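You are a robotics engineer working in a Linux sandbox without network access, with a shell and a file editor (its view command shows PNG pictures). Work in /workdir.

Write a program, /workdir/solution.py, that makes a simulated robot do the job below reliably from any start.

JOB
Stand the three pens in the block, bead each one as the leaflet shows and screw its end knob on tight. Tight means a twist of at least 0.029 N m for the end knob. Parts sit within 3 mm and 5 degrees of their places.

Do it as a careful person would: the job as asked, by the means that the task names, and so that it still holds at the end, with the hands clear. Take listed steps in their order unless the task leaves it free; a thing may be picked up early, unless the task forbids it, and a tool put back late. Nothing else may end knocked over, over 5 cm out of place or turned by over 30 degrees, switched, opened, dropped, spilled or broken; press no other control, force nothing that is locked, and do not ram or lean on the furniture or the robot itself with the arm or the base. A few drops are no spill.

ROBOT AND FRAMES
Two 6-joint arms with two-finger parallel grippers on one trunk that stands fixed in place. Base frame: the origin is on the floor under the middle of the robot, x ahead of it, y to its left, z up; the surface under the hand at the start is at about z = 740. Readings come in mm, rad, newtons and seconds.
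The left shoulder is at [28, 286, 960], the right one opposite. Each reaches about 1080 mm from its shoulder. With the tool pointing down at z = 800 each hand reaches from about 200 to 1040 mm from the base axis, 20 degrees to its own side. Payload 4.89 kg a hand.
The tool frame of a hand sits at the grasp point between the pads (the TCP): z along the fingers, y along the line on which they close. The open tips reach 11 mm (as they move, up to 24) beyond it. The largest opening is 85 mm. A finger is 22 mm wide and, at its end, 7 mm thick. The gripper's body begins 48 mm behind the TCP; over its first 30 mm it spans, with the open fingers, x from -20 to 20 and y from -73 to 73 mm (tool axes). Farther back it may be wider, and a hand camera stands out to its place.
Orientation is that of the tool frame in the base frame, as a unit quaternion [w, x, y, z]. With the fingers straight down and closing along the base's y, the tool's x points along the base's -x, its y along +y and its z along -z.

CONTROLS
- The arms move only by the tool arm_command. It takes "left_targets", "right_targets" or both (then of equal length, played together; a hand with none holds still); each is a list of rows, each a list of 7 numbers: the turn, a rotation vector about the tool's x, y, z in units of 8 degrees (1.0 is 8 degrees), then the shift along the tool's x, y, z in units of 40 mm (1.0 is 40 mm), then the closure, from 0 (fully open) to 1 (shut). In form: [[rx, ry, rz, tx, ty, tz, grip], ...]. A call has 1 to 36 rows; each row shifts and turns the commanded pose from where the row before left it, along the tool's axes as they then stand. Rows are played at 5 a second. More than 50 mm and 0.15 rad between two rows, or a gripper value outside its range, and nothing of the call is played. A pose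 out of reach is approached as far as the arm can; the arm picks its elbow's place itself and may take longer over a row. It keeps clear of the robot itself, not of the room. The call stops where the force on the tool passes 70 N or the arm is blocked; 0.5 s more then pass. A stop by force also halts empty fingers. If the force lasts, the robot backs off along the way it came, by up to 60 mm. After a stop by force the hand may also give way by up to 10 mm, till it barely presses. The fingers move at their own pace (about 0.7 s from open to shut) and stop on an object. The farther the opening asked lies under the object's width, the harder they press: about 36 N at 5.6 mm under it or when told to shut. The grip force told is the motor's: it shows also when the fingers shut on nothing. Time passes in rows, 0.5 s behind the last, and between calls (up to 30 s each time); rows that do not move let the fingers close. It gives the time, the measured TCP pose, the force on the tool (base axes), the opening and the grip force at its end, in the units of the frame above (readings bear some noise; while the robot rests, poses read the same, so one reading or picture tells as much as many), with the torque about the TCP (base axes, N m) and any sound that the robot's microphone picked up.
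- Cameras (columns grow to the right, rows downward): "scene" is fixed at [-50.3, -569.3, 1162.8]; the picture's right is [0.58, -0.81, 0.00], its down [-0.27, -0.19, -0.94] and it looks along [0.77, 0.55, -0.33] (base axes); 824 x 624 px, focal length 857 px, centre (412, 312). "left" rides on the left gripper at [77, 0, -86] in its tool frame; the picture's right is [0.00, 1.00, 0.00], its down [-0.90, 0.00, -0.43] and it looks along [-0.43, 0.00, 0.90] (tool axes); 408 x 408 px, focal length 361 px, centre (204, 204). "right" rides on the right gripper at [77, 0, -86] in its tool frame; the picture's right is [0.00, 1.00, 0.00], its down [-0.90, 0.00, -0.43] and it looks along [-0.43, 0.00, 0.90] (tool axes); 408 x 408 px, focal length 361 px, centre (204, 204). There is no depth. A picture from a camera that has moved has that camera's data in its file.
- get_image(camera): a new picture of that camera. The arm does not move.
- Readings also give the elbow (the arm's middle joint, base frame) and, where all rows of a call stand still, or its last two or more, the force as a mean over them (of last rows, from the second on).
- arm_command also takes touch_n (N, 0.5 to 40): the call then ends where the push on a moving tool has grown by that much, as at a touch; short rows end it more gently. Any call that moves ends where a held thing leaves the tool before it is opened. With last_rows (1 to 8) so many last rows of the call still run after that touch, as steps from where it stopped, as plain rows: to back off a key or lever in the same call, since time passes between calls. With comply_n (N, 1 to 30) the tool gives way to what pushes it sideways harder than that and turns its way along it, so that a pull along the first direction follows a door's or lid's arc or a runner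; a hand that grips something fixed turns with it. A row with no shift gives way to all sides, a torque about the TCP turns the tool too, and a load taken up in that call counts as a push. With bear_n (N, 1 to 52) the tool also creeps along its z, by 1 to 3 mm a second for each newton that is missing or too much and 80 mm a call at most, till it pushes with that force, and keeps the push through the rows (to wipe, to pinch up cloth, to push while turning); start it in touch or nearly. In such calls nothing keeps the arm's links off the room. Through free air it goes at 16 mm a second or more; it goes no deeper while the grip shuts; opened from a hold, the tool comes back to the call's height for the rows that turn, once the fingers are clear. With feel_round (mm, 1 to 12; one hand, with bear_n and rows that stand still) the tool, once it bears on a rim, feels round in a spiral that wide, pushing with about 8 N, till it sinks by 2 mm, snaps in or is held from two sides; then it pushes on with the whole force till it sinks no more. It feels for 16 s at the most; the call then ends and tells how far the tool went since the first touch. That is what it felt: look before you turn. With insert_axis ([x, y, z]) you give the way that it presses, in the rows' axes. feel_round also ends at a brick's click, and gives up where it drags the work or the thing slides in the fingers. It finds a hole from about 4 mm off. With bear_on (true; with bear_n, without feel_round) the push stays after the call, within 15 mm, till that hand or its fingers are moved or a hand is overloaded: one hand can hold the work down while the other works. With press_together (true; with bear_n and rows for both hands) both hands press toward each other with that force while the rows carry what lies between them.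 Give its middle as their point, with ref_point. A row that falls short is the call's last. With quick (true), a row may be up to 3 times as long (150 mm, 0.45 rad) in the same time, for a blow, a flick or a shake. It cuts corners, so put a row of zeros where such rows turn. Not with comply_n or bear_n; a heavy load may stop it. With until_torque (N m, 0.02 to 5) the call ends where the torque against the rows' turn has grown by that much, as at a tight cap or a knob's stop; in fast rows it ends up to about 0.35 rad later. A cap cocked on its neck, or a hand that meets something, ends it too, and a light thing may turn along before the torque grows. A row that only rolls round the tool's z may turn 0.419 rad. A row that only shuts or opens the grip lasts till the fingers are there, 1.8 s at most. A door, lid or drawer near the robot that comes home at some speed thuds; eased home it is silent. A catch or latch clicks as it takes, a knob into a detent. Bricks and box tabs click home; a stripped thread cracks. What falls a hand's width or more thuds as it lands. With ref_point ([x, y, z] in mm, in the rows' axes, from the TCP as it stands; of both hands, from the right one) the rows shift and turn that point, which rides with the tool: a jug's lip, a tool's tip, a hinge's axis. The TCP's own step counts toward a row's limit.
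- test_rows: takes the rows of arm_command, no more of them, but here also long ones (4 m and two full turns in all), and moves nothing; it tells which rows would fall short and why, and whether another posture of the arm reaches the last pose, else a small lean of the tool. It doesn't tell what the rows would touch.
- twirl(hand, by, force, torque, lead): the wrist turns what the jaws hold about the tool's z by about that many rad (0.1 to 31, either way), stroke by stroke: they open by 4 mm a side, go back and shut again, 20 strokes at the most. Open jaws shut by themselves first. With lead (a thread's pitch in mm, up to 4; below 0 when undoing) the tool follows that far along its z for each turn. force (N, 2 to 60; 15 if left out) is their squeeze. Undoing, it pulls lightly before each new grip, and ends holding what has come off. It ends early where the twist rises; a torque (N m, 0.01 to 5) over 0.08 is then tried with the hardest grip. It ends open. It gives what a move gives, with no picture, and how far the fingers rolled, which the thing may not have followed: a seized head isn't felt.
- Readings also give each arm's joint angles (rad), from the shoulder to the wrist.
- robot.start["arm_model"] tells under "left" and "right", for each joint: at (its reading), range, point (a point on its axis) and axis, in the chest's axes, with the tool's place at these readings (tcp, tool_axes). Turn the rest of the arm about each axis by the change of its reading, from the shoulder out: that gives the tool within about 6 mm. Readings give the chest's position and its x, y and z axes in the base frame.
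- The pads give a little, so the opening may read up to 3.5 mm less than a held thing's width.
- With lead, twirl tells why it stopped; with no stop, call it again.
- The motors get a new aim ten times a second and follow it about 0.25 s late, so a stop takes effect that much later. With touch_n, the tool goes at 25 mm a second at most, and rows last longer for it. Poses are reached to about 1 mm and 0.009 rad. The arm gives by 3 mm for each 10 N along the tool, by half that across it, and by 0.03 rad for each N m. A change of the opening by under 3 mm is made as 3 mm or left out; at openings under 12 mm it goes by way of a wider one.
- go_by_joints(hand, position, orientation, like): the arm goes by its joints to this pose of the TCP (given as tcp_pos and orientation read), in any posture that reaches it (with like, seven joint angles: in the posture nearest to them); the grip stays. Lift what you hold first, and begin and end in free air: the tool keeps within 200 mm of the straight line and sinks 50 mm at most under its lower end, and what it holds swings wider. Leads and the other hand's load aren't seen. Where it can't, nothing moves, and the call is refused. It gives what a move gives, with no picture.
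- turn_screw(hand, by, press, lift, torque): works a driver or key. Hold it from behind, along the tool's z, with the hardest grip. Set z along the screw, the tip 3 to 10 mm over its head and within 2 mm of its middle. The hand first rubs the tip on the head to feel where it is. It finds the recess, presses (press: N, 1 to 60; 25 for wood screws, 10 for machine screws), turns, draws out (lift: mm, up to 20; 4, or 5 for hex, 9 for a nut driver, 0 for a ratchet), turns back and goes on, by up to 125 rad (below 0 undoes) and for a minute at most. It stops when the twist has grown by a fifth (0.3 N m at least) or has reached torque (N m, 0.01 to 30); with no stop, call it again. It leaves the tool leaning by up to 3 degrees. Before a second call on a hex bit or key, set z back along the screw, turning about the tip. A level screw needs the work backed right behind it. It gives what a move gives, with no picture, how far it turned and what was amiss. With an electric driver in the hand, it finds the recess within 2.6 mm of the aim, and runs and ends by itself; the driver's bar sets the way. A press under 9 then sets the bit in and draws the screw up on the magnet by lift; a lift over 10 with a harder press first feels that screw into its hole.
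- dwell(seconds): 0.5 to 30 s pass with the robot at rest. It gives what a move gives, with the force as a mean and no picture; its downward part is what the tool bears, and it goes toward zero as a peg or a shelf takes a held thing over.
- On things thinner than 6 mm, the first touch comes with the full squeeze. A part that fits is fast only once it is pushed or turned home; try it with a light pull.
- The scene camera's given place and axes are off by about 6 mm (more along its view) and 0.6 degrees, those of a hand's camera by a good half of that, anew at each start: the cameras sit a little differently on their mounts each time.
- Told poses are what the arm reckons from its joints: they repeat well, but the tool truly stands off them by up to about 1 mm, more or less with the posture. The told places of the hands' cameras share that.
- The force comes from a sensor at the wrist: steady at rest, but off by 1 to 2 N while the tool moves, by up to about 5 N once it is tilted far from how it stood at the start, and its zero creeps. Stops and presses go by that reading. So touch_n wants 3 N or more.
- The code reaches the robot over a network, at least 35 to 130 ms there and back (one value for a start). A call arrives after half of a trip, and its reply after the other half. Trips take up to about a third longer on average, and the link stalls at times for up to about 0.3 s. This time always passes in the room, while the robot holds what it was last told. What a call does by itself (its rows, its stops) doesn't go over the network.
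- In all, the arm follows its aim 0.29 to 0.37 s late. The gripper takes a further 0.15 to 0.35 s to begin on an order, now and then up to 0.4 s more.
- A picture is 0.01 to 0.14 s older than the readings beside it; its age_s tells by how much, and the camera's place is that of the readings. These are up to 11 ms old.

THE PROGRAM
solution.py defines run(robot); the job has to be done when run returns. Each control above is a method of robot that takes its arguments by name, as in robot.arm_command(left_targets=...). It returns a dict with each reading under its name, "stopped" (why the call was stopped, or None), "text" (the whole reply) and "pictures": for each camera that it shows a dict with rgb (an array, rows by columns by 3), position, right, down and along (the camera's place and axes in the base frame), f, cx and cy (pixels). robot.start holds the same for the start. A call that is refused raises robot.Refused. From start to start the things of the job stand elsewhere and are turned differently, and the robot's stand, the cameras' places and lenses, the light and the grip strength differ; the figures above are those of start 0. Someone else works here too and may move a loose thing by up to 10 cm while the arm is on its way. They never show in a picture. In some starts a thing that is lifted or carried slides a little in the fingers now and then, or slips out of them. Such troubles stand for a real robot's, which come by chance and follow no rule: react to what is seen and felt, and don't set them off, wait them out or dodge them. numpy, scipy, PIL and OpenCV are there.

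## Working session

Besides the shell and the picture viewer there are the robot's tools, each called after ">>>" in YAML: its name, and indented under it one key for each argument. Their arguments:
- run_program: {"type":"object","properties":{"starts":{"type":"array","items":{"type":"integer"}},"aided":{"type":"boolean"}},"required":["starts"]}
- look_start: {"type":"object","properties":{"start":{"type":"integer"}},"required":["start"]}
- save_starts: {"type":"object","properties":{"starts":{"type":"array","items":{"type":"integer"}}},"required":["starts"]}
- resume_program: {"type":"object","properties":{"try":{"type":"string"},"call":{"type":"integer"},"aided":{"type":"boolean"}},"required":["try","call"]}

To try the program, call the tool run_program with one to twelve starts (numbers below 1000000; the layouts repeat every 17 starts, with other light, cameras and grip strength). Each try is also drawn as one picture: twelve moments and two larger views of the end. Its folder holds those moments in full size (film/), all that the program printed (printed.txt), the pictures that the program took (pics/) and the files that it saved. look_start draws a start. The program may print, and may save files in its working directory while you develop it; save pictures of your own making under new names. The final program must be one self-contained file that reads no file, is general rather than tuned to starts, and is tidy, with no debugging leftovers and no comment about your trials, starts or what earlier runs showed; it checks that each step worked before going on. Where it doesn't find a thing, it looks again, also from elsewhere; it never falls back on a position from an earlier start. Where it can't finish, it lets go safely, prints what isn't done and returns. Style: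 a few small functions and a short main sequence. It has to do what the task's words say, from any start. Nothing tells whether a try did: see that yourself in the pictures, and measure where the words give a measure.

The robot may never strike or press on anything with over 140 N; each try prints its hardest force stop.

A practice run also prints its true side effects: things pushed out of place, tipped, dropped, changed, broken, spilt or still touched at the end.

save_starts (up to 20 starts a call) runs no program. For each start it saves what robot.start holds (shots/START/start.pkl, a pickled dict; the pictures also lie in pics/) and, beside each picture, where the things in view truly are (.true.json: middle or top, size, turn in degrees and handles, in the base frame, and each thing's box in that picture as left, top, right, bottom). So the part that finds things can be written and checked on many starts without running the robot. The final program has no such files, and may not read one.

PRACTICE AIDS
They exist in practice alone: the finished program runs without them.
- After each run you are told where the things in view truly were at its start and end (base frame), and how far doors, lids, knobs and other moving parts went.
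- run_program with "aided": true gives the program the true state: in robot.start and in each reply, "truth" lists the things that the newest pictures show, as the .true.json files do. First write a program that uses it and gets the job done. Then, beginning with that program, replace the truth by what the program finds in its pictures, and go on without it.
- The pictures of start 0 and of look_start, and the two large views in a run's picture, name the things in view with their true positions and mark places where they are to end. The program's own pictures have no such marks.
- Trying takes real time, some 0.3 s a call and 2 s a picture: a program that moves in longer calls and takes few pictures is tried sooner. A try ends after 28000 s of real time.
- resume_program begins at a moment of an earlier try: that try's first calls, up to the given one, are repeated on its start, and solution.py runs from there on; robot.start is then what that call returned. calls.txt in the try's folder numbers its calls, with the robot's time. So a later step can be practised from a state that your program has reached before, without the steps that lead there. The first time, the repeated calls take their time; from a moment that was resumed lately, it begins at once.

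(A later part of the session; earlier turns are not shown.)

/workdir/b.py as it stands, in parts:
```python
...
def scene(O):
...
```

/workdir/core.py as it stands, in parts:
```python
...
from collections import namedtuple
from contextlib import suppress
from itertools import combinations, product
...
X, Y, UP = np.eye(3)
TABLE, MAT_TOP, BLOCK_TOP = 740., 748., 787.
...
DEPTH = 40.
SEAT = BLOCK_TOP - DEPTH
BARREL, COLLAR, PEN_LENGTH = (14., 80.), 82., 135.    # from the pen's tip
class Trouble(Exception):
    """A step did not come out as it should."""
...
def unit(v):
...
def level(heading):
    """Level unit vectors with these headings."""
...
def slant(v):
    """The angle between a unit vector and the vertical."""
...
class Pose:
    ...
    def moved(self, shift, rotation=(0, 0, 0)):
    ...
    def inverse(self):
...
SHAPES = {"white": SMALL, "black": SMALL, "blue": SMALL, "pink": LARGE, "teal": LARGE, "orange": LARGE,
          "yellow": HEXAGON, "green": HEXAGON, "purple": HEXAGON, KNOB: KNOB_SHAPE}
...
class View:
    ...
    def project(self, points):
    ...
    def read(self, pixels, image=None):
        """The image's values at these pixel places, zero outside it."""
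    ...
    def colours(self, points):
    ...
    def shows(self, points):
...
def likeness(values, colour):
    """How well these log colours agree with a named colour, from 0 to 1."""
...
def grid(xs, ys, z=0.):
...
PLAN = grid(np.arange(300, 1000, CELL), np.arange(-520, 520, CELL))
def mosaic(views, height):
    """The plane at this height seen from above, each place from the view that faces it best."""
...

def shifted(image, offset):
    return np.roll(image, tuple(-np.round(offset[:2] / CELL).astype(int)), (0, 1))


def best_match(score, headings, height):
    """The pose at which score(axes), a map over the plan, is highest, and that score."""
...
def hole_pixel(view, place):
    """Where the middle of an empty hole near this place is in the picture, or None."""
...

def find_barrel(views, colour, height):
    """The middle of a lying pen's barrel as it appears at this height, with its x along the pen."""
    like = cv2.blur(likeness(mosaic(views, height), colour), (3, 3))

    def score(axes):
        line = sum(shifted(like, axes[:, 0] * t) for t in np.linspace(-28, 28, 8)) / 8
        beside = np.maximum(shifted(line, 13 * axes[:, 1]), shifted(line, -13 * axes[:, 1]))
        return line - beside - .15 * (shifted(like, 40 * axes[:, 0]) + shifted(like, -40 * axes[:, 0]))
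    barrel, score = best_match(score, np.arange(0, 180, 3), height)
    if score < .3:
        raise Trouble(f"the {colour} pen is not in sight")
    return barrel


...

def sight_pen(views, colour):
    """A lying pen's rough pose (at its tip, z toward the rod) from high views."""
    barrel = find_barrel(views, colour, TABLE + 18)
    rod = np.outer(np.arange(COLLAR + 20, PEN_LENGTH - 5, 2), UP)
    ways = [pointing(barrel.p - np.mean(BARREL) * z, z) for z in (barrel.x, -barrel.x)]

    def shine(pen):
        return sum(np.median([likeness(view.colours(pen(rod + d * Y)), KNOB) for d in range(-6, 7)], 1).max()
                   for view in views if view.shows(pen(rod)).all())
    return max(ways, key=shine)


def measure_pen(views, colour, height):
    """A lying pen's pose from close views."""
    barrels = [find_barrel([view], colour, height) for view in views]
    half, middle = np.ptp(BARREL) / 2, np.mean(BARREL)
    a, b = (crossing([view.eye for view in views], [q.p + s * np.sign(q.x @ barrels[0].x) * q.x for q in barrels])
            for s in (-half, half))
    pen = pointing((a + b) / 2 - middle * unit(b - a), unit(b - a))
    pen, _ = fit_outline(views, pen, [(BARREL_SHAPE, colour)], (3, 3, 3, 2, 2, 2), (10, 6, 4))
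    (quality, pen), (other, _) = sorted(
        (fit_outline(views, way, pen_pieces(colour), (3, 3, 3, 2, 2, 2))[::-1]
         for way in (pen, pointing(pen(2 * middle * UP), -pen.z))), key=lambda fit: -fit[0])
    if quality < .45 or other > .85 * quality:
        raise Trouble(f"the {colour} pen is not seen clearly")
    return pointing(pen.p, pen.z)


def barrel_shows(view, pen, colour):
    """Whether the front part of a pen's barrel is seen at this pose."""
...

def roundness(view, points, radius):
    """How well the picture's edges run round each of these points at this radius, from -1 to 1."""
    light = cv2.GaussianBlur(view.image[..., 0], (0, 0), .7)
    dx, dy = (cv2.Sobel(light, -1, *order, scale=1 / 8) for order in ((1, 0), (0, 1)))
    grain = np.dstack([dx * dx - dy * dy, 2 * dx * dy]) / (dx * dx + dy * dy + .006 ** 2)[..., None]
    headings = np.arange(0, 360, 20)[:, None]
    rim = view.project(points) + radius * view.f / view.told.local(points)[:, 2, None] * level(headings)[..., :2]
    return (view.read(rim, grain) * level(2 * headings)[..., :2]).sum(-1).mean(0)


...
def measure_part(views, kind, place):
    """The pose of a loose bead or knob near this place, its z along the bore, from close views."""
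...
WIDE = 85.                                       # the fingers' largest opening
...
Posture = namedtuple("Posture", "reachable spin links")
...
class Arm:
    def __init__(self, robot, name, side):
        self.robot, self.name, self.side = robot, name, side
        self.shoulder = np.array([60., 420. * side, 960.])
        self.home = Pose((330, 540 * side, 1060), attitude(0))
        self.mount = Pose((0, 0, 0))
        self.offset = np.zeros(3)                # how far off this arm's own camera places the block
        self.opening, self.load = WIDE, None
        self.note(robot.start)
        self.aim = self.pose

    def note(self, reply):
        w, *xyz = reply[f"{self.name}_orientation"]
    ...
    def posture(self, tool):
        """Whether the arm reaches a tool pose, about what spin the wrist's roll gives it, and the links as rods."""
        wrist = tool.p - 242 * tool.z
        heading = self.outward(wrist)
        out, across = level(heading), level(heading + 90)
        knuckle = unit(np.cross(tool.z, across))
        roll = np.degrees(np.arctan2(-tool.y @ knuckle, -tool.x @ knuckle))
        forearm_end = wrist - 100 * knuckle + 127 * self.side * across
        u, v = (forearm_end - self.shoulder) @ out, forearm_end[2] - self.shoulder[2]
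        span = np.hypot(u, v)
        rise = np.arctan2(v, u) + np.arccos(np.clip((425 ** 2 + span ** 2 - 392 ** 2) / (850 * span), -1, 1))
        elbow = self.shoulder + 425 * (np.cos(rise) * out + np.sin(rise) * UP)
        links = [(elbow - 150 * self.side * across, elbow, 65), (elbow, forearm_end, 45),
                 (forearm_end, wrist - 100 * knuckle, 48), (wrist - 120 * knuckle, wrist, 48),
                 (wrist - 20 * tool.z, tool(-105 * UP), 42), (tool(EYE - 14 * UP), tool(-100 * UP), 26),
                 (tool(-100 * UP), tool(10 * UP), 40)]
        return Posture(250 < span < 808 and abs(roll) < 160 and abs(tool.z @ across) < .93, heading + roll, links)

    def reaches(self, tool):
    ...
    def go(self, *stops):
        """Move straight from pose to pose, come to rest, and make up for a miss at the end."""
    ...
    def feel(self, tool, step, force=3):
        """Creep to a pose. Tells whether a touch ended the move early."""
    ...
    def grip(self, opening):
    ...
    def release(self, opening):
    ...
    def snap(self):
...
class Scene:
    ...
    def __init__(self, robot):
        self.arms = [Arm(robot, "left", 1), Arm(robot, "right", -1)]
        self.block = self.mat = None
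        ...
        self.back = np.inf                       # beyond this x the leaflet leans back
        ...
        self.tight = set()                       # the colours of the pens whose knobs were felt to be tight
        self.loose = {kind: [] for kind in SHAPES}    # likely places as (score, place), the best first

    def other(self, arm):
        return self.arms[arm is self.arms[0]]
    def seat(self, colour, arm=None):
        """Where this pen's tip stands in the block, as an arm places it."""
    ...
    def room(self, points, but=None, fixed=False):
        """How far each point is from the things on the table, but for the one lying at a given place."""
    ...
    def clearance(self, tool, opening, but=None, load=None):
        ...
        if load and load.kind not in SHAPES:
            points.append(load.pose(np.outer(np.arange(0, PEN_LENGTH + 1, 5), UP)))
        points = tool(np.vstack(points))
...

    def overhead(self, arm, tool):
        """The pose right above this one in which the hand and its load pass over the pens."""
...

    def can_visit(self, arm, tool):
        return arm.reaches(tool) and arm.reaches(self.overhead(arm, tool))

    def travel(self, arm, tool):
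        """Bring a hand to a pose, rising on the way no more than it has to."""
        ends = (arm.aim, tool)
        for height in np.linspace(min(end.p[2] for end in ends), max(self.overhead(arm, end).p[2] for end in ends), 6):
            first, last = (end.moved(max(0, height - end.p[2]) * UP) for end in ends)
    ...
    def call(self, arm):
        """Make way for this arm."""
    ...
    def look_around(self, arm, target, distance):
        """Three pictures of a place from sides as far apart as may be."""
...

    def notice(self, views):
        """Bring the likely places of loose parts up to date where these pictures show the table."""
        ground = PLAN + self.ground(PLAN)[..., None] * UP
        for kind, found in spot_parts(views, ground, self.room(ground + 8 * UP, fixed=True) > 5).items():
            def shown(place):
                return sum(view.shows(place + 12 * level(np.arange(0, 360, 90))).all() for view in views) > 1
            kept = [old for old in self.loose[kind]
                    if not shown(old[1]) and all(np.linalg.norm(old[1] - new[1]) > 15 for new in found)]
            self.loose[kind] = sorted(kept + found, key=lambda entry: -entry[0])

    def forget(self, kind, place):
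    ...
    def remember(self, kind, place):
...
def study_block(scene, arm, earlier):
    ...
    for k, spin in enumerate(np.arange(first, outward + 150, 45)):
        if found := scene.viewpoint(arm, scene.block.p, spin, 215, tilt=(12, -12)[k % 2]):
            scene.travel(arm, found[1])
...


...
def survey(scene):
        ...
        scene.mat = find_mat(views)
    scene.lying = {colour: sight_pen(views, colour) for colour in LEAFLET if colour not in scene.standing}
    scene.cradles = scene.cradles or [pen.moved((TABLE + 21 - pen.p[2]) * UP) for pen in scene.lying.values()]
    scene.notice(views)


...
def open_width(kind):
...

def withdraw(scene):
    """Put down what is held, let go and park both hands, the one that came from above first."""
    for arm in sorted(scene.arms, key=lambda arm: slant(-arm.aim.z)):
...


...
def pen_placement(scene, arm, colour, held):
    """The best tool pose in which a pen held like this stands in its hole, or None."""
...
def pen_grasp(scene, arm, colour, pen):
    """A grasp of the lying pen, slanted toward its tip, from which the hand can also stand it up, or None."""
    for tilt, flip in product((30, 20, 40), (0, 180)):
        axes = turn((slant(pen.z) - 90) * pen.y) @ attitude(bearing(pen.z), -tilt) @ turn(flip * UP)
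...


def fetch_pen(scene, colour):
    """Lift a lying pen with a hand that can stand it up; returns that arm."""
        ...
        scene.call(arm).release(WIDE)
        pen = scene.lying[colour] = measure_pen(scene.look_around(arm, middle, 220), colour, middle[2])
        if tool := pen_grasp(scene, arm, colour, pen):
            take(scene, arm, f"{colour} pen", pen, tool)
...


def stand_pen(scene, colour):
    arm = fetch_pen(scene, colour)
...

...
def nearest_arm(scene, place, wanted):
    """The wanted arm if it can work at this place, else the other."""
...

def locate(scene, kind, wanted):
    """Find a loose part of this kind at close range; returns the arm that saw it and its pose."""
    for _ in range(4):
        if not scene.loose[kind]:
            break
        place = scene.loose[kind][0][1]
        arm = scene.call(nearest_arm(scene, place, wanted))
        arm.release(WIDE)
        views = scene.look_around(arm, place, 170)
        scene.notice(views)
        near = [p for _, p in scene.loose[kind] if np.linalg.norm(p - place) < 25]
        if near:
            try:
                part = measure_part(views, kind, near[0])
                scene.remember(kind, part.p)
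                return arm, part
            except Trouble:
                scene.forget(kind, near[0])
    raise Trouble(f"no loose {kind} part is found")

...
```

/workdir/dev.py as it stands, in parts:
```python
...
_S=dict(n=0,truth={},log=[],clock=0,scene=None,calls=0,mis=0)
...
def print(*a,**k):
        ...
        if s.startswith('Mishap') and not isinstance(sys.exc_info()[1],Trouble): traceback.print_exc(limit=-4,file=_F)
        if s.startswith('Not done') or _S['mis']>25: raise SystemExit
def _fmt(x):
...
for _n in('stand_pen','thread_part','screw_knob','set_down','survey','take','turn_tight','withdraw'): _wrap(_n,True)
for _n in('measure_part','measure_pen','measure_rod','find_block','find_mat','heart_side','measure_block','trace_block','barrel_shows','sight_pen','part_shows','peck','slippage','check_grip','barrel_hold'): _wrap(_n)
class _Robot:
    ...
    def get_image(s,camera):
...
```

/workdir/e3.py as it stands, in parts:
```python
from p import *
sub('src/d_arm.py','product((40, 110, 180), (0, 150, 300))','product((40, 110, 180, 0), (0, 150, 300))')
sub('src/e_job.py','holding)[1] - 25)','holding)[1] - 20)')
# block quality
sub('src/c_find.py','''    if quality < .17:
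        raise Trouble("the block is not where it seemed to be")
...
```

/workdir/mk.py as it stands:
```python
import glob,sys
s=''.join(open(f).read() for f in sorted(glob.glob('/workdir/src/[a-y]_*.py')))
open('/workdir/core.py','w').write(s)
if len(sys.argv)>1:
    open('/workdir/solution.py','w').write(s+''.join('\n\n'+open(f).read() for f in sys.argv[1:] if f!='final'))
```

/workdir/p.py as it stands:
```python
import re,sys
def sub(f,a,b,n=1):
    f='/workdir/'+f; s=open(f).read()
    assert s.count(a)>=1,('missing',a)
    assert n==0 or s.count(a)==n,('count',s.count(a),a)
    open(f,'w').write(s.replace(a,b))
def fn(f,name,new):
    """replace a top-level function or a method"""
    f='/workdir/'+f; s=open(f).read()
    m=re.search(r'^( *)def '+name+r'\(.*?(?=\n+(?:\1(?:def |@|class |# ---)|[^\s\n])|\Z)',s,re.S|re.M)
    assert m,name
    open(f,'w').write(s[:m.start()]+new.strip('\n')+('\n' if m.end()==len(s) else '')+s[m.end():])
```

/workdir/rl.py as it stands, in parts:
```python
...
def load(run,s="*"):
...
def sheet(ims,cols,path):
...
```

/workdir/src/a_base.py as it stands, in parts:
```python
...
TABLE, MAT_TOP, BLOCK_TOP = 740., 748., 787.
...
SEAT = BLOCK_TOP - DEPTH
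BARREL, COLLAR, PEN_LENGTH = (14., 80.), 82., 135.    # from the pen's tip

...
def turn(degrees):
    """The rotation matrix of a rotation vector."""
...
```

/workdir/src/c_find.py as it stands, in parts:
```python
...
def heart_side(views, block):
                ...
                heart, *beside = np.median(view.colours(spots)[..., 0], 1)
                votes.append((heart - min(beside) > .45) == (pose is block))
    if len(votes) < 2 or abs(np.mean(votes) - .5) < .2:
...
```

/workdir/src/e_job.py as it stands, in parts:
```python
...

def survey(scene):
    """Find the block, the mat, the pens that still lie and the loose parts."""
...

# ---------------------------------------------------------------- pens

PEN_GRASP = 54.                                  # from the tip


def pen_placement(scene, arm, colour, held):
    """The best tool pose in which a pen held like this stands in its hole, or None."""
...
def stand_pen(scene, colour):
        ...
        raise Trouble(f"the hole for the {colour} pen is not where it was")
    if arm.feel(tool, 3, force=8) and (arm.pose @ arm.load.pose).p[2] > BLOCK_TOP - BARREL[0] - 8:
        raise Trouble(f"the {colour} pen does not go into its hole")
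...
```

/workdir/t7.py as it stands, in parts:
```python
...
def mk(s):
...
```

View /workdir/v/a.png

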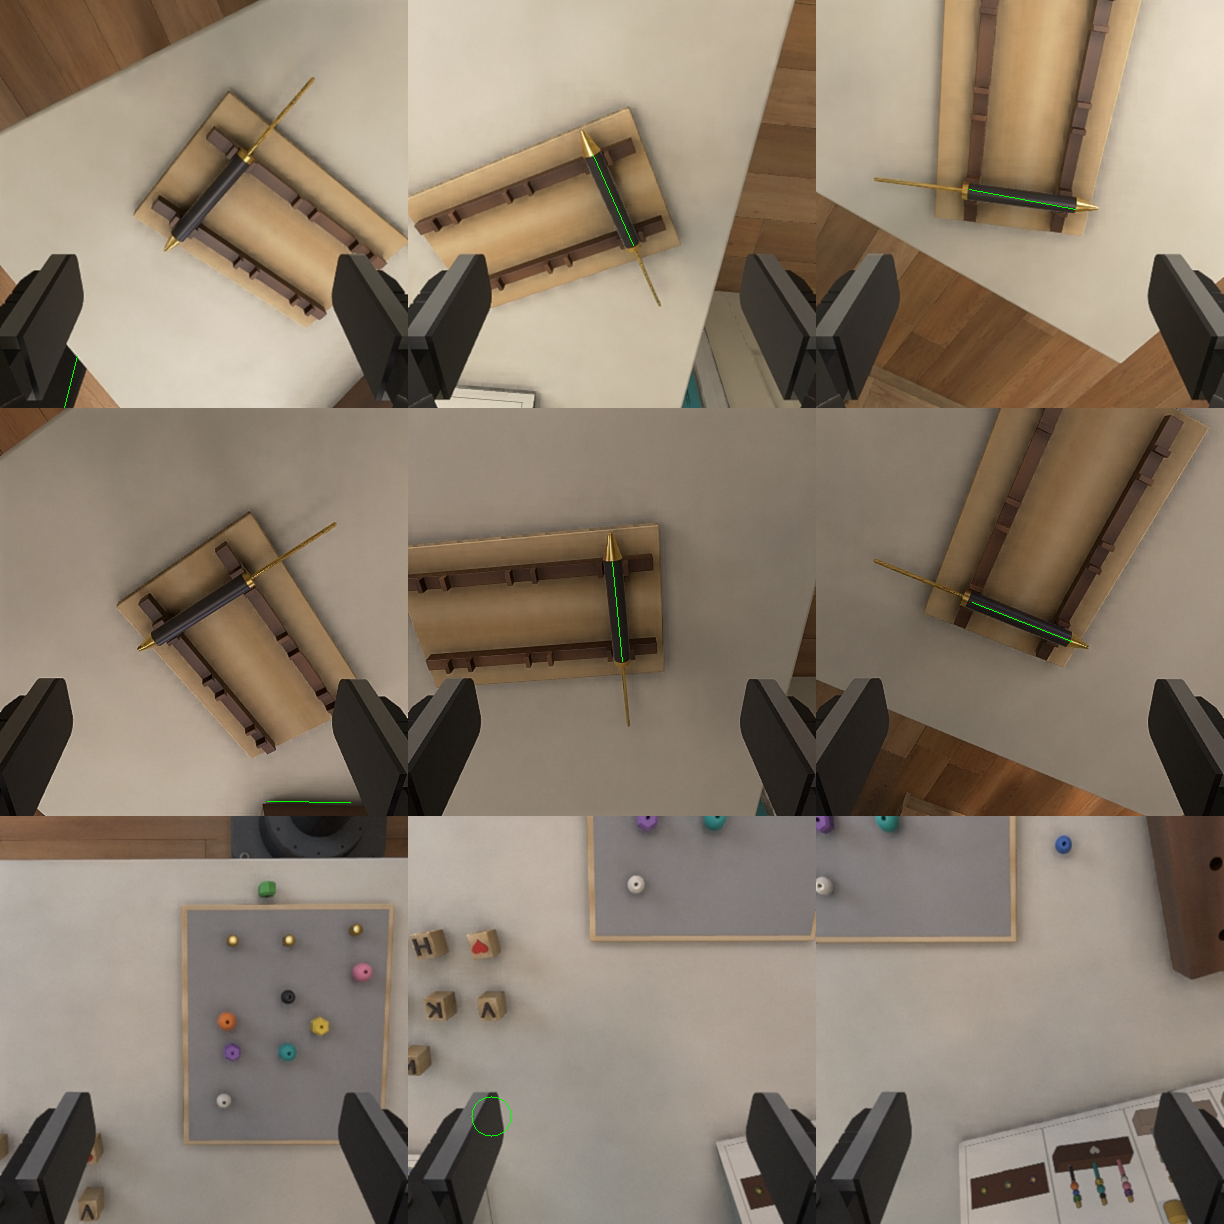

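```bash
cd /workdir && cat > e4.py <<'E'
from p import *
# priors
sub('src/c_find.py','''def shifted(image, offset):''','''def nearness(points, place, spread):
    """A weight that falls from 1 as the points lie farther from a place on the table."""
    return 1 / (1 + np.sum((points - place)[..., :2] ** 2, -1) / spread ** 2)


def shifted(image, offset):''')
fn('src/c_find.py','find_barrel','''
def find_barrel(views, colour, height, odds):
    """The likeliest middle of a lying pen's barrel as it appears at this height, with its x along the pen."""
    like = cv2.blur(likeness(mosaic(views, height), colour), (3, 3))

    def score(axes):
        line = sum(shifted(like, axes[:, 0] * t) for t in np.linspace(-28, 28, 8)) / 8
        beside = np.maximum(shifted(line, 13 * axes[:, 1]), shifted(line, -13 * axes[:, 1]))
        return odds * (line - beside - .15 * (shifted(like, 40 * axes[:, 0]) + shifted(like, -40 * axes[:, 0])))
    return best_match(score, np.arange(0, 180, 3), height)[0]
''')
sub('src/c_find.py','def sight_pen(views, colour):','def sight_pen(views, colour, odds):')
sub('src/c_find.py','find_barrel(views, colour, TABLE + 18)','find_barrel(views, colour, TABLE + 18, odds)')
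sub('src/c_find.py','''def measure_pen(views, colour, height):
    """A lying pen's pose from close views."""
    barrels = [find_barrel([view], colour, height) for view in views]''','''def measure_pen(views, colour, place):
    """The pose of a pen that lies near this place, from close views."""
    barrels = [find_barrel([view], colour, place[2], nearness(PLAN, place, 100)) for view in views]''')
sub('src/d_arm.py','''        self.loose = {kind: [] for kind in SHAPES}    # likely places as (score, place), the best first
''','''        self.loose = {kind: [] for kind in SHAPES}    # likely places as (score, place), the best first
        self.misses = []                         # (kind, place) where a close look did not show the thing
''')
sub('src/d_arm.py','''    def notice(self, views):''','''    def odds(self, kind, points, usual):
        """How likely a thing is at these points: more so near its usual place, less so where it was sought in vain."""
        doubts = [1 - .6 * nearness(points, place, 30) for missed, place in self.misses if missed == kind]
        return nearness(points, usual, 300) * np.prod(doubts, 0)

    def notice(self, views):''')
sub('src/d_arm.py','''            def shown(place):
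                return sum(view.shows(place + 12 * level(np.arange(0, 360, 90))).all() for view in views) > 1
            kept =''','''            found = [(score * self.odds(kind, place, self.mat.p), place) for score, place in found]
            kept =''')
sub('src/d_arm.py','''        ground = PLAN + self.ground(PLAN)[..., None] * UP
''','''        def shown(place):
            return sum(view.shows(place + 12 * level(np.arange(0, 360, 90))).all() for view in views) > 1
        ground = PLAN + self.ground(PLAN)[..., None] * UP
''')
sub('src/e_job.py','''    scene.lying = {colour: sight_pen(views, colour) for colour in LEAFLET if colour not in scene.standing}
''','''    scene.lying = {colour: sight_pen(views, colour, scene.odds(f"{colour} pen", PLAN, scene.block.p))
                   for colour in LEAFLET if colour not in scene.standing}
''')
sub('src/e_job.py','''        pen = scene.lying[colour] = measure_pen(scene.look_around(arm, middle, 220), colour, middle[2])
''','''        with scene.seeking(f"{colour} pen", middle):
            pen = scene.lying[colour] = measure_pen(scene.look_around(arm, middle, 220), colour, middle)
''')
sub('src/d_arm.py','''    def notice(self, views):''','''    @contextmanager
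    def seeking(self, kind, place):
        """Note it when a close look at this place does not show the thing."""
        try:
            yield
        except Trouble:
            self.misses.append((kind, place))
            raise

    def notice(self, views):''')
sub('src/a_base.py','import suppress','import contextmanager, suppress')
fn('src/e_job.py','locate','''
def locate(scene, kind, wanted):
    """Find a loose part of this kind at close range; returns the arm that saw it and its pose."""
    for _ in range(4):
        if not scene.loose[kind]:
            break
        place = scene.loose[kind][0][1]
        arm = scene.call(nearest_arm(scene, place, wanted))
        arm.release(WIDE)
        with suppress(Trouble), scene.seeking(kind, place):
            views = scene.look_around(arm, place, 170)
            scene.notice(views)
            near = [seen for _, seen in scene.loose[kind] if np.linalg.norm(seen - place) < 25]
            part = measure_part(views, kind, (near or [place])[0])
            scene.remember(kind, part.p)
            return arm, part
        scene.forget(kind, place)
    raise Trouble(f"no loose {kind} part is found")
''')
# forearm
sub('src/d_arm.py','''        return Posture(250 < span < 808 and abs(roll) < 160 and abs(tool.z @ across) < .93, heading + roll, links)''',
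'''        supple = 250 < span < 808 and abs(roll) < 160 and abs(tool.z @ across) < .93
        return Posture(supple and forearm_end[2] > TABLE + 100, heading + roll, links)''')
fn('src/d_arm.py','can_visit','''
    def can_visit(self, arm, tool):
        """Whether the arm can come down to this pose, the end of its forearm keeping clear of the table's things."""
        posture = arm.posture(tool)
        return (posture.reachable and arm.reaches(self.overhead(arm, tool))
                and self.room(np.array(posture.links[2][:2]), fixed=True).min() > 75)
''')
sub('src/e_job.py','product((30, 20, 40), (0, 180))','product((30, 25, 40, 20), (0, 180))')
sub('src/e_job.py','tilt=(12, -12)[k % 2]','tilt=(12, -12)[(k + scene.mishaps) % 2]')
E
python e4.py; python mk.py dev.py; cat > t11.py <<'E'
import rl,sys,glob,re
from t7 import *
import core
for f in sorted(glob.glob('runs/02[12]_start*')):
    r,s=map(int,re.findall(r'\d+',f)); D=rl.load(r,s); T=open(f+'/log.txt').read()
    last={h:[e for e in D.values() if e['hand']==h][-1]['mount'] for h in('left','right')}
    for e in D.values(): e['mount']=last[e['hand']]
    n=int(re.search(r'pic(\d+)\]? !?heart_side',T)[1]); V=[rl.view(D[t]) for t in range(1,n+1)]
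    sc=mk(s%17); sc.filled=set()
    votes=[]
    patch = grid(np.linspace(-5, 5, 5), np.linspace(-4, 4, 5)).reshape(-1, 3)[:, [0, 2, 1]] - [0, 35.5, 22]
    for pose in (sc.block, sc.block.moved(0, 180 * UP)):
        vv=[]
        for view in V:
            spots = pose(np.array([patch, patch + 35 * X, patch - 35 * X]))
            if unit(view.eye - spots[0, 0]) @ -pose.y > .2 and view.shows(spots).all():
                heart, *beside = np.median(view.colours(spots)[..., 0], 1); vv.append(round(float(heart-min(beside)),1))
        votes.append(vv)
    out=[]
    pens={c:sight_pen(V[:8],c,sc.odds(c,PLAN,sc.block.p)) for c in LEAFLET}
    sc.lying=dict(pens); sc.cradles=[pen.moved((TABLE + 21 - pen.p[2]) * UP) for pen in pens.values()]; sc.notice(V[:8])
    TP=[np.array(t['centre']) for v in V[:8] for t in v.truth if t['name']=='beadable pen']
    for c,pen in zip(LEAFLET,sc.cradles):
        sc.lying[c]=pen
        err=min(np.linalg.norm(pen(67.5*UP)-q) for q in TP)
        for arm in sc.arms:
            if tool:=pen_grasp(sc,arm,c,pen):
                pl=pen_placement(sc,arm,c,tool.inverse()@pen); out.append(f"{err:.0f}{arm.name[0]}{180-slant(tool.z):.0f} z{arm.posture(pl).links[2][0][2]:.0f}+{(pl@tool.inverse()@pen).p[2]-SEAT:.0f}"); break
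        else: out.append(f'{err:.0f} NONE')
        del sc.lying[c]; sc.filled.add(c)
    TB=[np.array(t['centre']) for v in V[:8] for t in v.truth if 'bead' in t['name'] or 'knob' in t['name']]
    bad=[k for k in SHAPES if not sc.loose[k] or min(np.hypot(*(sc.loose[k][0][1]-q)[:2]) for q in TB)>7]
    print(s,votes,out,bad)
E
time python t11.py
```

```text
1 [[0.7, 0.7, 0.7], [-0.0, -0.0]] ['4l30 z848+4', '2l30 z883+4', '1l30 z885+4'] []
10 [[0.7], [0.0, 0.1, 0.0, 0.0]] ['2l30 z848+4', '1l30 z849+4', '3l30 z850+4'] []
11 [[0.7], [0.0, 0.0, 0.1, -0.0, 0.0]] ['3l30 z848+4', '1l30 z850+4', '3l30 z851+4'] []
4 [[0.7, 0.8, 0.6, 0.7], [0.1]] ['0l30 z848+4', '3l30 z850+4', '2l30 z852+4'] []
5 [[0.7, 0.6, 0.8], [0.1]] ['3l30 z848+4', '1l30 z848+4', '2l30 z848+4'] []
6 [[0.9, 0.8, 0.9, 1.0], [0.0, 0.1, -0.0]] ['1l30 z848+4', '1l30 z864+4', '3l30 z866+4'] []
7 [[0.5, 0.5, 0.5], [-0.0, -0.0, 0.0, 0.0]] ['3l30 z850+4', '2l30 z848+4', '0l30 z848+4'] []
8 [[0.8, 0.6], [0.0, 0.1, 0.0]] ['2l30 z848+4', '0l30 z903+4', '155 NONE'] []
12 [[0.7, 0.8, 0.9, 0.6, 0.7], [0.0, 0.0, 0.1]] ['2l30 z848+4', '2l30 z919+4', '1l30 z959+4'] []
13 [[0.7, 0.7], [-0.0, -0.0, 0.0]] ['2l30 z848+4', '1l30 z848+4', '1l30 z848+4'] []
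14 [[0.4, 0.5, 0.5, 0.5], [-0.0, 0.0, 0.0, 0.0, 0.0]] ['2l30 z851+4', '1l30 z848+4', '2l30 z848+4'] []
15 [[0.6, 0.7, 0.6, 0.5], [0.0, 0.1, -0.0]] ['3l25 z845+10', '3l25 z846+4', '59 NONE'] []
16 [[0.5, 0.5, 0.5, 0.7], [0.1, 0.1, 0.0]] ['37l30 z848+4', '4l30 z848+4', '2l30 z848+4'] []
17 [[0.7, 0.5, 0.6], [0.0, 0.0, 0.1]] ['2l30 z851+4', '1l30 z848+4', '210 NONE'] []
19 [[0.6, 0.6], [0.1, 0.0, 0.0]] ['3l30 z848+4', '3l30 z853+4', '1l30 z856+4'] []
20 [[0.6], [0.0, 0.0, -0.0, 0.0, 0.0, 0.0]] ['3l30 z848+4', '3l30 z848+4', '3l30 z848+4'] []
22 [[0.7, 0.7, 0.8], [0.1]] ['3l30 z848+4', '1l30 z848+4', '2l30 z848+4'] []
9 [[0.6, 0.4, 0.4], [-0.0, 0.0]] ['1l30 z848+4', '1l30 z848+4', '125 NONE'] []
real	1m17.828s
user	1m10.002s
sys	0m4.700s
```

```bash
cd /workdir && cat > e5.py <<'E'
from p import *
sub('src/c_find.py','min(beside) > .45','min(beside) > .25')
sub('src/e_job.py','''    scene.lying = {colour: sight_pen(views, colour, scene.odds(f"{colour} pen", PLAN, scene.block.p))
                   for colour in LEAFLET if colour not in scene.standing}
    scene.cradles = scene.cradles or [pen.moved((TABLE + 21 - pen.p[2]) * UP) for pen in scene.lying.values()]
''','''    sight_pens(scene, views)
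''')
sub('src/e_job.py','''def survey(scene):''','''def sight_pens(scene, views):
    """Find the pens that still lie, most likely in the rack beside the first."""
    scene.lying, off_block = {}, scene.ground(PLAN, 20) < BLOCK_TOP
    for colour in LEAFLET:
        if colour not in scene.standing:
            usual = [*scene.cradles, *scene.lying.values(), scene.block][0](PEN_GRASP * UP)
            scene.lying[colour] = sight_pen(views, colour, off_block * scene.odds(f"{colour} pen", PLAN, usual))
    if not scene.filled:
        scene.cradles = [pen.moved((TABLE + 21 - pen.p[2]) * UP) for pen in scene.lying.values()]


def survey(scene):''')
sub('src/e_job.py','''PEN_GRASP = 54.                                  # from the tip


''','')
sub('src/a_base.py','''BARREL, COLLAR, PEN_LENGTH = (14., 80.), 82., 135.    # from the pen's tip''','''BARREL, PEN_GRASP, COLLAR, PEN_LENGTH = (14., 80.), 54., 82., 135.    # from the pen's tip''')
sub('src/e_job.py','''# ---------------------------------------------------------------- pens

''','''# ---------------------------------------------------------------- pens

''')
sub('t11.py','''    pens={c:sight_pen(V[:8],c,sc.odds(c,PLAN,sc.block.p)) for c in LEAFLET}
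    sc.lying=dict(pens); sc.cradles=[pen.moved((TABLE + 21 - pen.p[2]) * UP) for pen in pens.values()]; sc.notice(V[:8])
''','''    sc.cradles=[]; sight_pens(sc,V[:8]); sc.notice(V[:8])
    like=cv2.blur(likeness(mosaic(V[:8],758),'black'),(3,3)); od=(sc.ground(PLAN,20)<BLOCK_TOP)*sc.odds('',PLAN,sc.cradles[0](54*UP))
    def score(axes):
        line = sum(shifted(like, axes[:, 0] * t) for t in np.linspace(-28, 28, 8)) / 8
        beside = np.maximum(shifted(line, 13 * axes[:, 1]), shifted(line, -13 * axes[:, 1]))
        return od*(line - beside - .15 * (shifted(like, 40 * axes[:, 0]) + shifted(like, -40 * axes[:, 0])))
    M=np.max([score(turn(h*UP)) for h in range(0,180,3)],0); d=np.linalg.norm((PLAN-sc.cradles[2](47*UP))[...,:2],axis=-1)
    votes=(round(float(M[d<15].max()),2),round(float(M[d>40].max()),2),PLAN[d>40][M[d>40].argmax()][:2]-sc.block.p[:2])
''')
E
python e5.py; python mk.py dev.py; python t11.py
```

```text
1 (0.81, 0.31, array([-260.,  153.])) ['4l30 z848+4', '2l30 z883+4', '1l30 z885+4'] []
10 (0.72, 0.22, array([ 30., 251.])) ['2l30 z848+4', '1l30 z849+4', '3l30 z850+4'] []
11 (0.69, 0.27, array([-369.,   13.])) ['3l30 z848+4', '1l30 z850+4', '3l30 z851+4'] []
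4 (0.87, 0.27, array([ 53., 257.])) ['0l30 z848+4', '3l30 z850+4', '2l30 z852+4'] []
5 (0.88, 0.29, array([-86., 235.])) ['3l30 z848+4', '2l30 z848+4', '2l30 z848+4'] []
6 (0.62, 0.23, array([237., 163.])) ['1l30 z848+4', '1l30 z864+4', '3l30 z866+4'] []
7 (0.84, 0.27, array([-20., 263.])) ['3l30 z850+4', '2l30 z848+4', '0l30 z848+4'] []
8 (0.76, 0.25, array([ 26., 282.])) ['2l30 z848+4', '2l30 z903+4', '2l30 z902+4'] []
12 (0.84, 0.27, array([ 29., 267.])) ['2l30 z848+4', '2l30 z919+4', '1l30 z959+4'] []
13 (0.71, 0.25, array([-55., 247.])) ['2l30 z848+4', '1l30 z848+4', '1l30 z848+4'] []
14 (0.78, 0.26, array([ 19., 229.])) ['2l30 z851+4', '1l30 z848+4', '2l30 z848+4'] []
15 (0.87, 0.28, array([-30., 263.])) ['3l25 z845+10', '3l25 z846+4', '2l25 z951+4'] []
16 (0.8, 0.25, array([-11., 349.])) ['37l30 z848+4', '4l30 z848+4', '2l30 z848+4'] []
17 (0.81, 0.27, array([ 45., 342.])) ['2l30 z851+4', '1l30 z848+4', '1l30 z848+4'] []
19 (0.85, 0.27, array([-11., 277.])) ['3l30 z848+4', '3l30 z853+4', '1l30 z856+4'] []
20 (0.73, 0.27, array([-27., 242.])) ['3l30 z848+4', '3l30 z848+4', '3l30 z848+4'] []
22 (0.85, 0.28, array([-86., 235.])) ['3l30 z848+4', '1l30 z848+4', '2l30 z848+4'] []
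9 (0.71, 0.24, array([  8., 271.])) ['1l30 z848+4', '1l30 z848+4', '1l30 z848+4'] []
```

```bash
cd /workdir && sed -n 84,100p runs/022_start16/calls.txt; cat > solution.py <<'E'
def run(robot):
    print(robot.start['text'])
    r=robot.get_image(camera='left')
    for t in r['truth']:
        if 'pen' in t['name']: print(t['name'],t['centre'],t['tilt'])
    r=robot.get_image(camera='scene')
E
```

```text
84 178.8 s arm_command
85 180.3 s arm_command
86 180.4 s get_image
87 182.8 s arm_command
88 184.2 s arm_command
89 185.5 s arm_command
90 190.8 s arm_command
91 190.9 s get_image
92 193.8 s arm_command
93 194.8 s arm_command
94 196.6 s arm_command
95 201.9 s arm_command
96 203.3 s arm_command
97 204.6 s arm_command
98 207.7 s arm_command
99 209.0 s arm_command
100 210.4 s arm_command
```

>>> resume_program:
  try: "022_start16"
  call: 92
  aided: true

```text
start 16: the program ran to its end; ended at 194 s after 2 calls; force stops 0; side effects: pen teal is still touched; picture: runs/023_start16/film.png
truly, at the start (base frame, mm): pen block middle [753.0, -57.0, 763.0], turned -155.0 degrees; beadable pen middle [751.0, 243.0, 761.0], turned -54.0 degrees; small bead middle [578.0, -308.0, 747.0], turned -142.0 degrees; large bead middle [570.0, -171.0, 749.0], turned 76.0 degrees; hexagon bead middle [728.0, -331.0, 755.0], turned -165.0 degrees; beadable pen middle [783.0, 200.0, 761.0], turned -54.0 degrees; hexagon bead middle [780.0, -188.0, 755.0], turned -98.0 degrees; large bead middle [750.0, -266.0, 757.0], turned 92.0 degrees; small bead middle [690.0, -268.0, 755.0], turned 92.0 degrees; beadable pen middle [721.0, 285.0, 761.0], turned -54.0 degrees; large bead middle [692.0, -328.0, 757.0], turned 92.0 degrees; small bead middle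 [741.0, -183.0, 755.0], turned 16.0 degrees; hexagon bead middle [784.0, -322.0, 755.0], turned 53.0 degrees; end knob middle [627.0, -210.0, 755.0], turned 92.0 degrees; end knob middle [630.0, -270.0, 755.0], turned 92.0 degrees; end knob middle [629.0, -322.0, 755.0], turned 180.0 degrees
truly, at the end (base frame, mm): pen block middle [753.0, -57.0, 763.0], turned -155.0 degrees; beadable pen middle [809.0, -30.0, 814.0], turned -113.0 degrees; small bead middle [578.0, -308.0, 747.0], turned -142.0 degrees; large bead middle [570.0, -171.0, 749.0], turned 76.0 degrees; hexagon bead middle [728.0, -331.0, 755.0], turned -165.0 degrees; beadable pen middle [753.0, -58.0, 814.0], turned -110.0 degrees; hexagon bead middle [780.0, -188.0, 755.0], turned -98.0 degrees; large bead middle [750.0, -266.0, 757.0], turned 92.0 degrees; small bead middle [690.0, -268.0, 755.0], turned 92.0 degrees; large bead middle [692.0, -328.0, 757.0], turned 92.0 degrees; small bead middle [741.0, -183.0, 755.0], turned 16.0 degrees; hexagon bead middle [784.0, -322.0, 755.0], turned 53.0 degrees; end knob middle [627.0, -210.0, 755.0], turned 92.0 degrees; end knob middle [630.0, -270.0, 755.0], turned 92.0 degrees; end knob middle [629.0, -322.0, 755.0], turned 180.0 degrees; bead board middle [725.0, -266.0, 744.0], turned -88.0 degrees
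clock: 193.8
left_tcp_pos: [739.8, -51.1, 842.7]
left_orientation: [0.486, 0.223, 0.835, -0.128]
left_ft_force: [-0.6, -0.2, 2.3]
left_ft_torque: [-0.03, 0.03, 0.09]
left_finger_gap: 10.4
left_grasp_force: 29.5
left_joint angles: [0.417, 0.949, 0.0, 1.634, 3.636, 1.482, -0.054]
left_elbow: [373.0, 273.9, 1206.9]
right_tcp_pos: [329.8, -539.4, 1060.0]
right_orientation: [-0.001, 0.0, 1.0, -0.001]
right_ft_force: [-0.4, 0.6, -0.7]
right_ft_torque: [-0.08, -0.04, 0.01]
right_finger_gap: 85.3
right_grasp_force: 0.1
right_joint angles: [-0.885, -0.567, 0.0, 2.18, 1.613, 1.574, -0.883]
right_elbow: [-79.0, -238.8, 1319.0]
left joints allow a turn about the tool's z of: [2.967, -2.967]
chest position: [-0.1, -0.0, 960.0]
chest axes: [[1.0, 0.0, 0.0], [0.0, 1.0, 0.0], [0.0, 0.0, 1.0]]
stopped in row 12 (left hand): the force on the tool changed by as much as was asked; the commanded pose now lies on the row's line, as far along as the tool got
pen block [753.0, -57.0, 763.0] 0
beadable pen [809.0, -30.0, 814.0] 0
beadable pen [753.0, -58.0, 814.0] 1
beadable pen [722.0, 283.0, 761.0] 90
```

```bash
cd /workdir && cat > t9.py <<'E'
import rl,sys
from core import *
ims=[]
for s in(16,12,13):
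    D=rl.load(22,s)
    for t,e in D.items():
        if e['load'] and 'pen' in e['load'][0] and len(ims)<9:
            v=rl.view(e); im=v.rgb.copy(); pen=v.tool@v.arm.load.pose
            for h in (-30,-15,0,14,33,54): cv2.circle(im,tuple(np.round(v.project(pen(h*UP))).astype(int)),2,(0,255,0),-1)
            ims.append(im)
rl.sheet(ims,3,'v/a.png')
E
python t9.py
```

```text
(no output)
```

View /workdir/v/a.png

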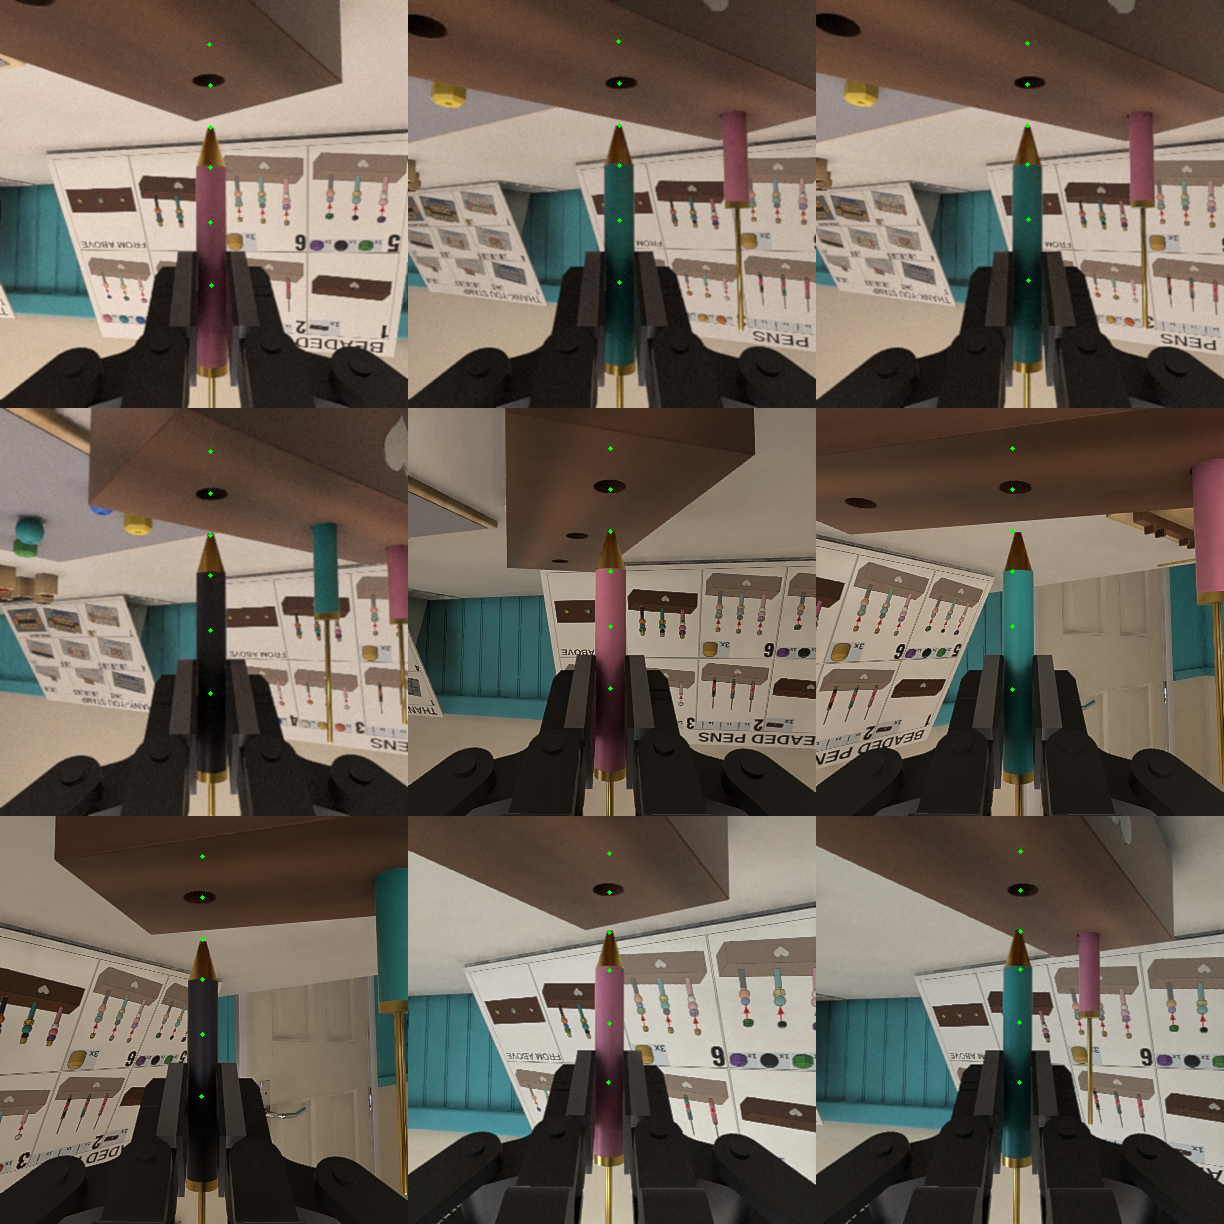

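```bash
cd /workdir && cat > e6.py <<'E'
from p import *
sub('src/e_job.py','''    if not scene.filled:
        scene.cradles = [pen''','''    scene.cradles = scene.cradles or [pen''')
sub('src/c_find.py','''def roundness(''','''def pen_slide(view, pen):
    """How far a held pen has slid toward its tip, from where its barrel meets the brass cone and collar."""
    slides = np.arange(-10, 36, .25)
    heights = np.add.outer(BARREL, [-1, 1]).reshape(4, 1) - slides
    cone, front, back, collar = view.colours(pen(heights[..., None] * UP))[..., 2]
    score = np.convolve(cone - front + collar - back, np.ones(7), "same")
    return slides[score.argmax()]


def roundness(''')
fn('src/e_job.py','stand_pen','''
def hover_pen(scene, arm, colour, height):
    """Bring the held pen this high over its hole and see how it sits in the fingers. Returns the picture."""
    if not (tool := pen_placement(scene, arm, colour, arm.load.pose)):
        raise Trouble(f"the {colour} pen can't be stood up from this grasp")
    scene.travel(arm, tool.moved((DEPTH + height) * UP))
    view = arm.snap()
    if abs(slide := pen_slide(view, arm.pose @ arm.load.pose)) > 3:
        arm.load = arm.load._replace(pose=arm.load.pose @ Pose(-slide * UP))
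    if not barrel_shows(view, arm.pose @ arm.load.pose, colour):
        raise Trouble(f"the {colour} pen is no longer in the fingers")
    return view


def stand_pen(scene, colour):
    arm = fetch_pen(scene, colour)
    hover_pen(scene, arm, colour, 45)
    view, hole = hover_pen(scene, arm, colour, 12), scene.seat(colour, arm) + DEPTH * UP
    if (pixel := hole_pixel(view, hole)) is None or np.linalg.norm(pixel - view.project(hole)) > 7:
        raise Trouble(f"the hole for the {colour} pen is not where it was")
    arm.feel(pen_placement(scene, arm, colour, arm.load.pose) or arm.aim, 3, force=8)
    if (arm.pose @ arm.load.pose).p[2] > BLOCK_TOP - 3:
        raise Trouble(f"the {colour} pen does not go into its hole")
    scene.filled.add(colour)
    arm.release(18)
    arm.grip(open_width("pen"))
    arm.go(scene.overhead(arm, arm.aim))
''')
sub('src/d_arm.py','np.arange(0, PEN_LENGTH + 1, 5), UP)))','np.arange(-30, PEN_LENGTH + 1, 5), UP)))    # it may slide')
sub('src/d_arm.py','''        self.aim = self.pose

    def note''','''        self.aim = self.start = self.pose

    def note''')
sub('src/e_job.py','''        withdraw(scene)
''','''        withdraw(scene)
''',0)
s=open('src/e_job.py').read().rstrip()+'''
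        for arm in scene.arms:
            arm.go(arm.start)
'''
open('src/e_job.py','w').write(s)
sub('dev.py',"'barrel_shows',","'barrel_shows','pen_slide',")
E
python e6.py; python mk.py dev.py; tail -12 core.py; cat > t9.py <<'E'
import rl,sys,glob,re
from core import *
for f in sorted(glob.glob('runs/02[12]_start*')):
    r,s=map(int,re.findall(r'\d+',f)); D=rl.load(r,s); out=[]
    for t,e in D.items():
        if e['load'] and 'pen' in e['load'][0]:
            v=rl.view(e); pen=v.tool@v.arm.load.pose
            out.append([float(pen_slide(v,pen@Pose(d*UP))-d) for d in(0,20)])
    print(s,*out)
E
python t9.py
```

```text
def run(robot):
    scene, given_up = Scene(robot), set()
    for words, step, check, colour, *part in steps():
        if colour in given_up or not achieve(scene, step, check, colour, *part):
            given_up.add(colour)
            print(f"Not done: {words}.")
    with suppress(Trouble, robot.Refused):
        withdraw(scene)
        for arm in scene.arms:
            arm.go(arm.start)
1 [1.5, 1.5] [1.75, 1.75] [1.25, 1.25]
10 [0.5, 0.5] [0.5, 0.5] [0.75, 0.75]
11 [1.5, 1.5] [0.25, 0.25] [1.0, 1.0]
4 [-0.5, -0.5] [0.25, 0.25] [-2.25, -2.25]
5 [1.25, 1.25] [1.0, 1.0] [0.75, 0.75]
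6 [1.0, 1.0] [1.0, 1.0] [0.25, 0.25]
7 [1.0, 1.0] [1.0, 1.0] [-0.5, -0.5]
8 [1.0, 1.0] [0.75, 0.75] [0.25, 0.25]
12 [1.25, 1.25] [0.5, 0.5] [0.25, 0.25]
13 [2.0, 2.0] [1.25, 1.25] [0.5, 0.5]
14 [1.5, 1.5] [1.25, 1.25] [-0.25, -0.25]
15 [-0.25, -0.25] [-0.5, -0.5] [-0.75, -0.75]
16 [1.0, 1.0] [-0.5, -0.5] [-1.0, -1.0] [0.75, 0.75]
17 [1.5, 1.5] [1.0, 1.0] [0.25, 0.25]
19 [1.5, 1.5] [-0.5, -0.5] [0.0, 0.0]
20 [1.25, 1.25] [1.0, 1.0] [0.0, 0.0]
22 [2.25, 2.25] [1.75, 1.75] [1.0, 1.0]
9 [0.25, 0.25] [-2.25, -2.25] [-1.0, -1.0]
```

```bash
cd /workdir && cat > e7.py <<'E'
from p import *
sub('src/e_job.py','''    """Bring the held pen this high over its hole and see how it sits in the fingers. Returns the picture."""''',
'''    """Hold the pen this high over its hole and see how it sits. Returns the tool pose that seats it and the view."""''')
sub('src/e_job.py','''is no longer in the fingers")
    return view
''','''is no longer in the fingers")
    return tool, view
''')
sub('src/e_job.py','''    view, hole = hover_pen(scene, arm, colour, 12), scene.seat(colour, arm) + DEPTH * UP
''','''    tool, view = hover_pen(scene, arm, colour, 12)
    hole = scene.seat(colour, arm) + DEPTH * UP
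''')
sub('src/e_job.py','arm.feel(pen_placement(scene, arm, colour, arm.load.pose) or arm.aim, 3, force=8)','arm.feel(tool, 3, force=8)')
sub('dev.py',"if s.startswith('Not done') or _S['mis']>25","if s.startswith('Not done') or _S['mis']>12")
E
python e7.py; python mk.py dev.py; python -c "import core"
```

```text
(no output)
```

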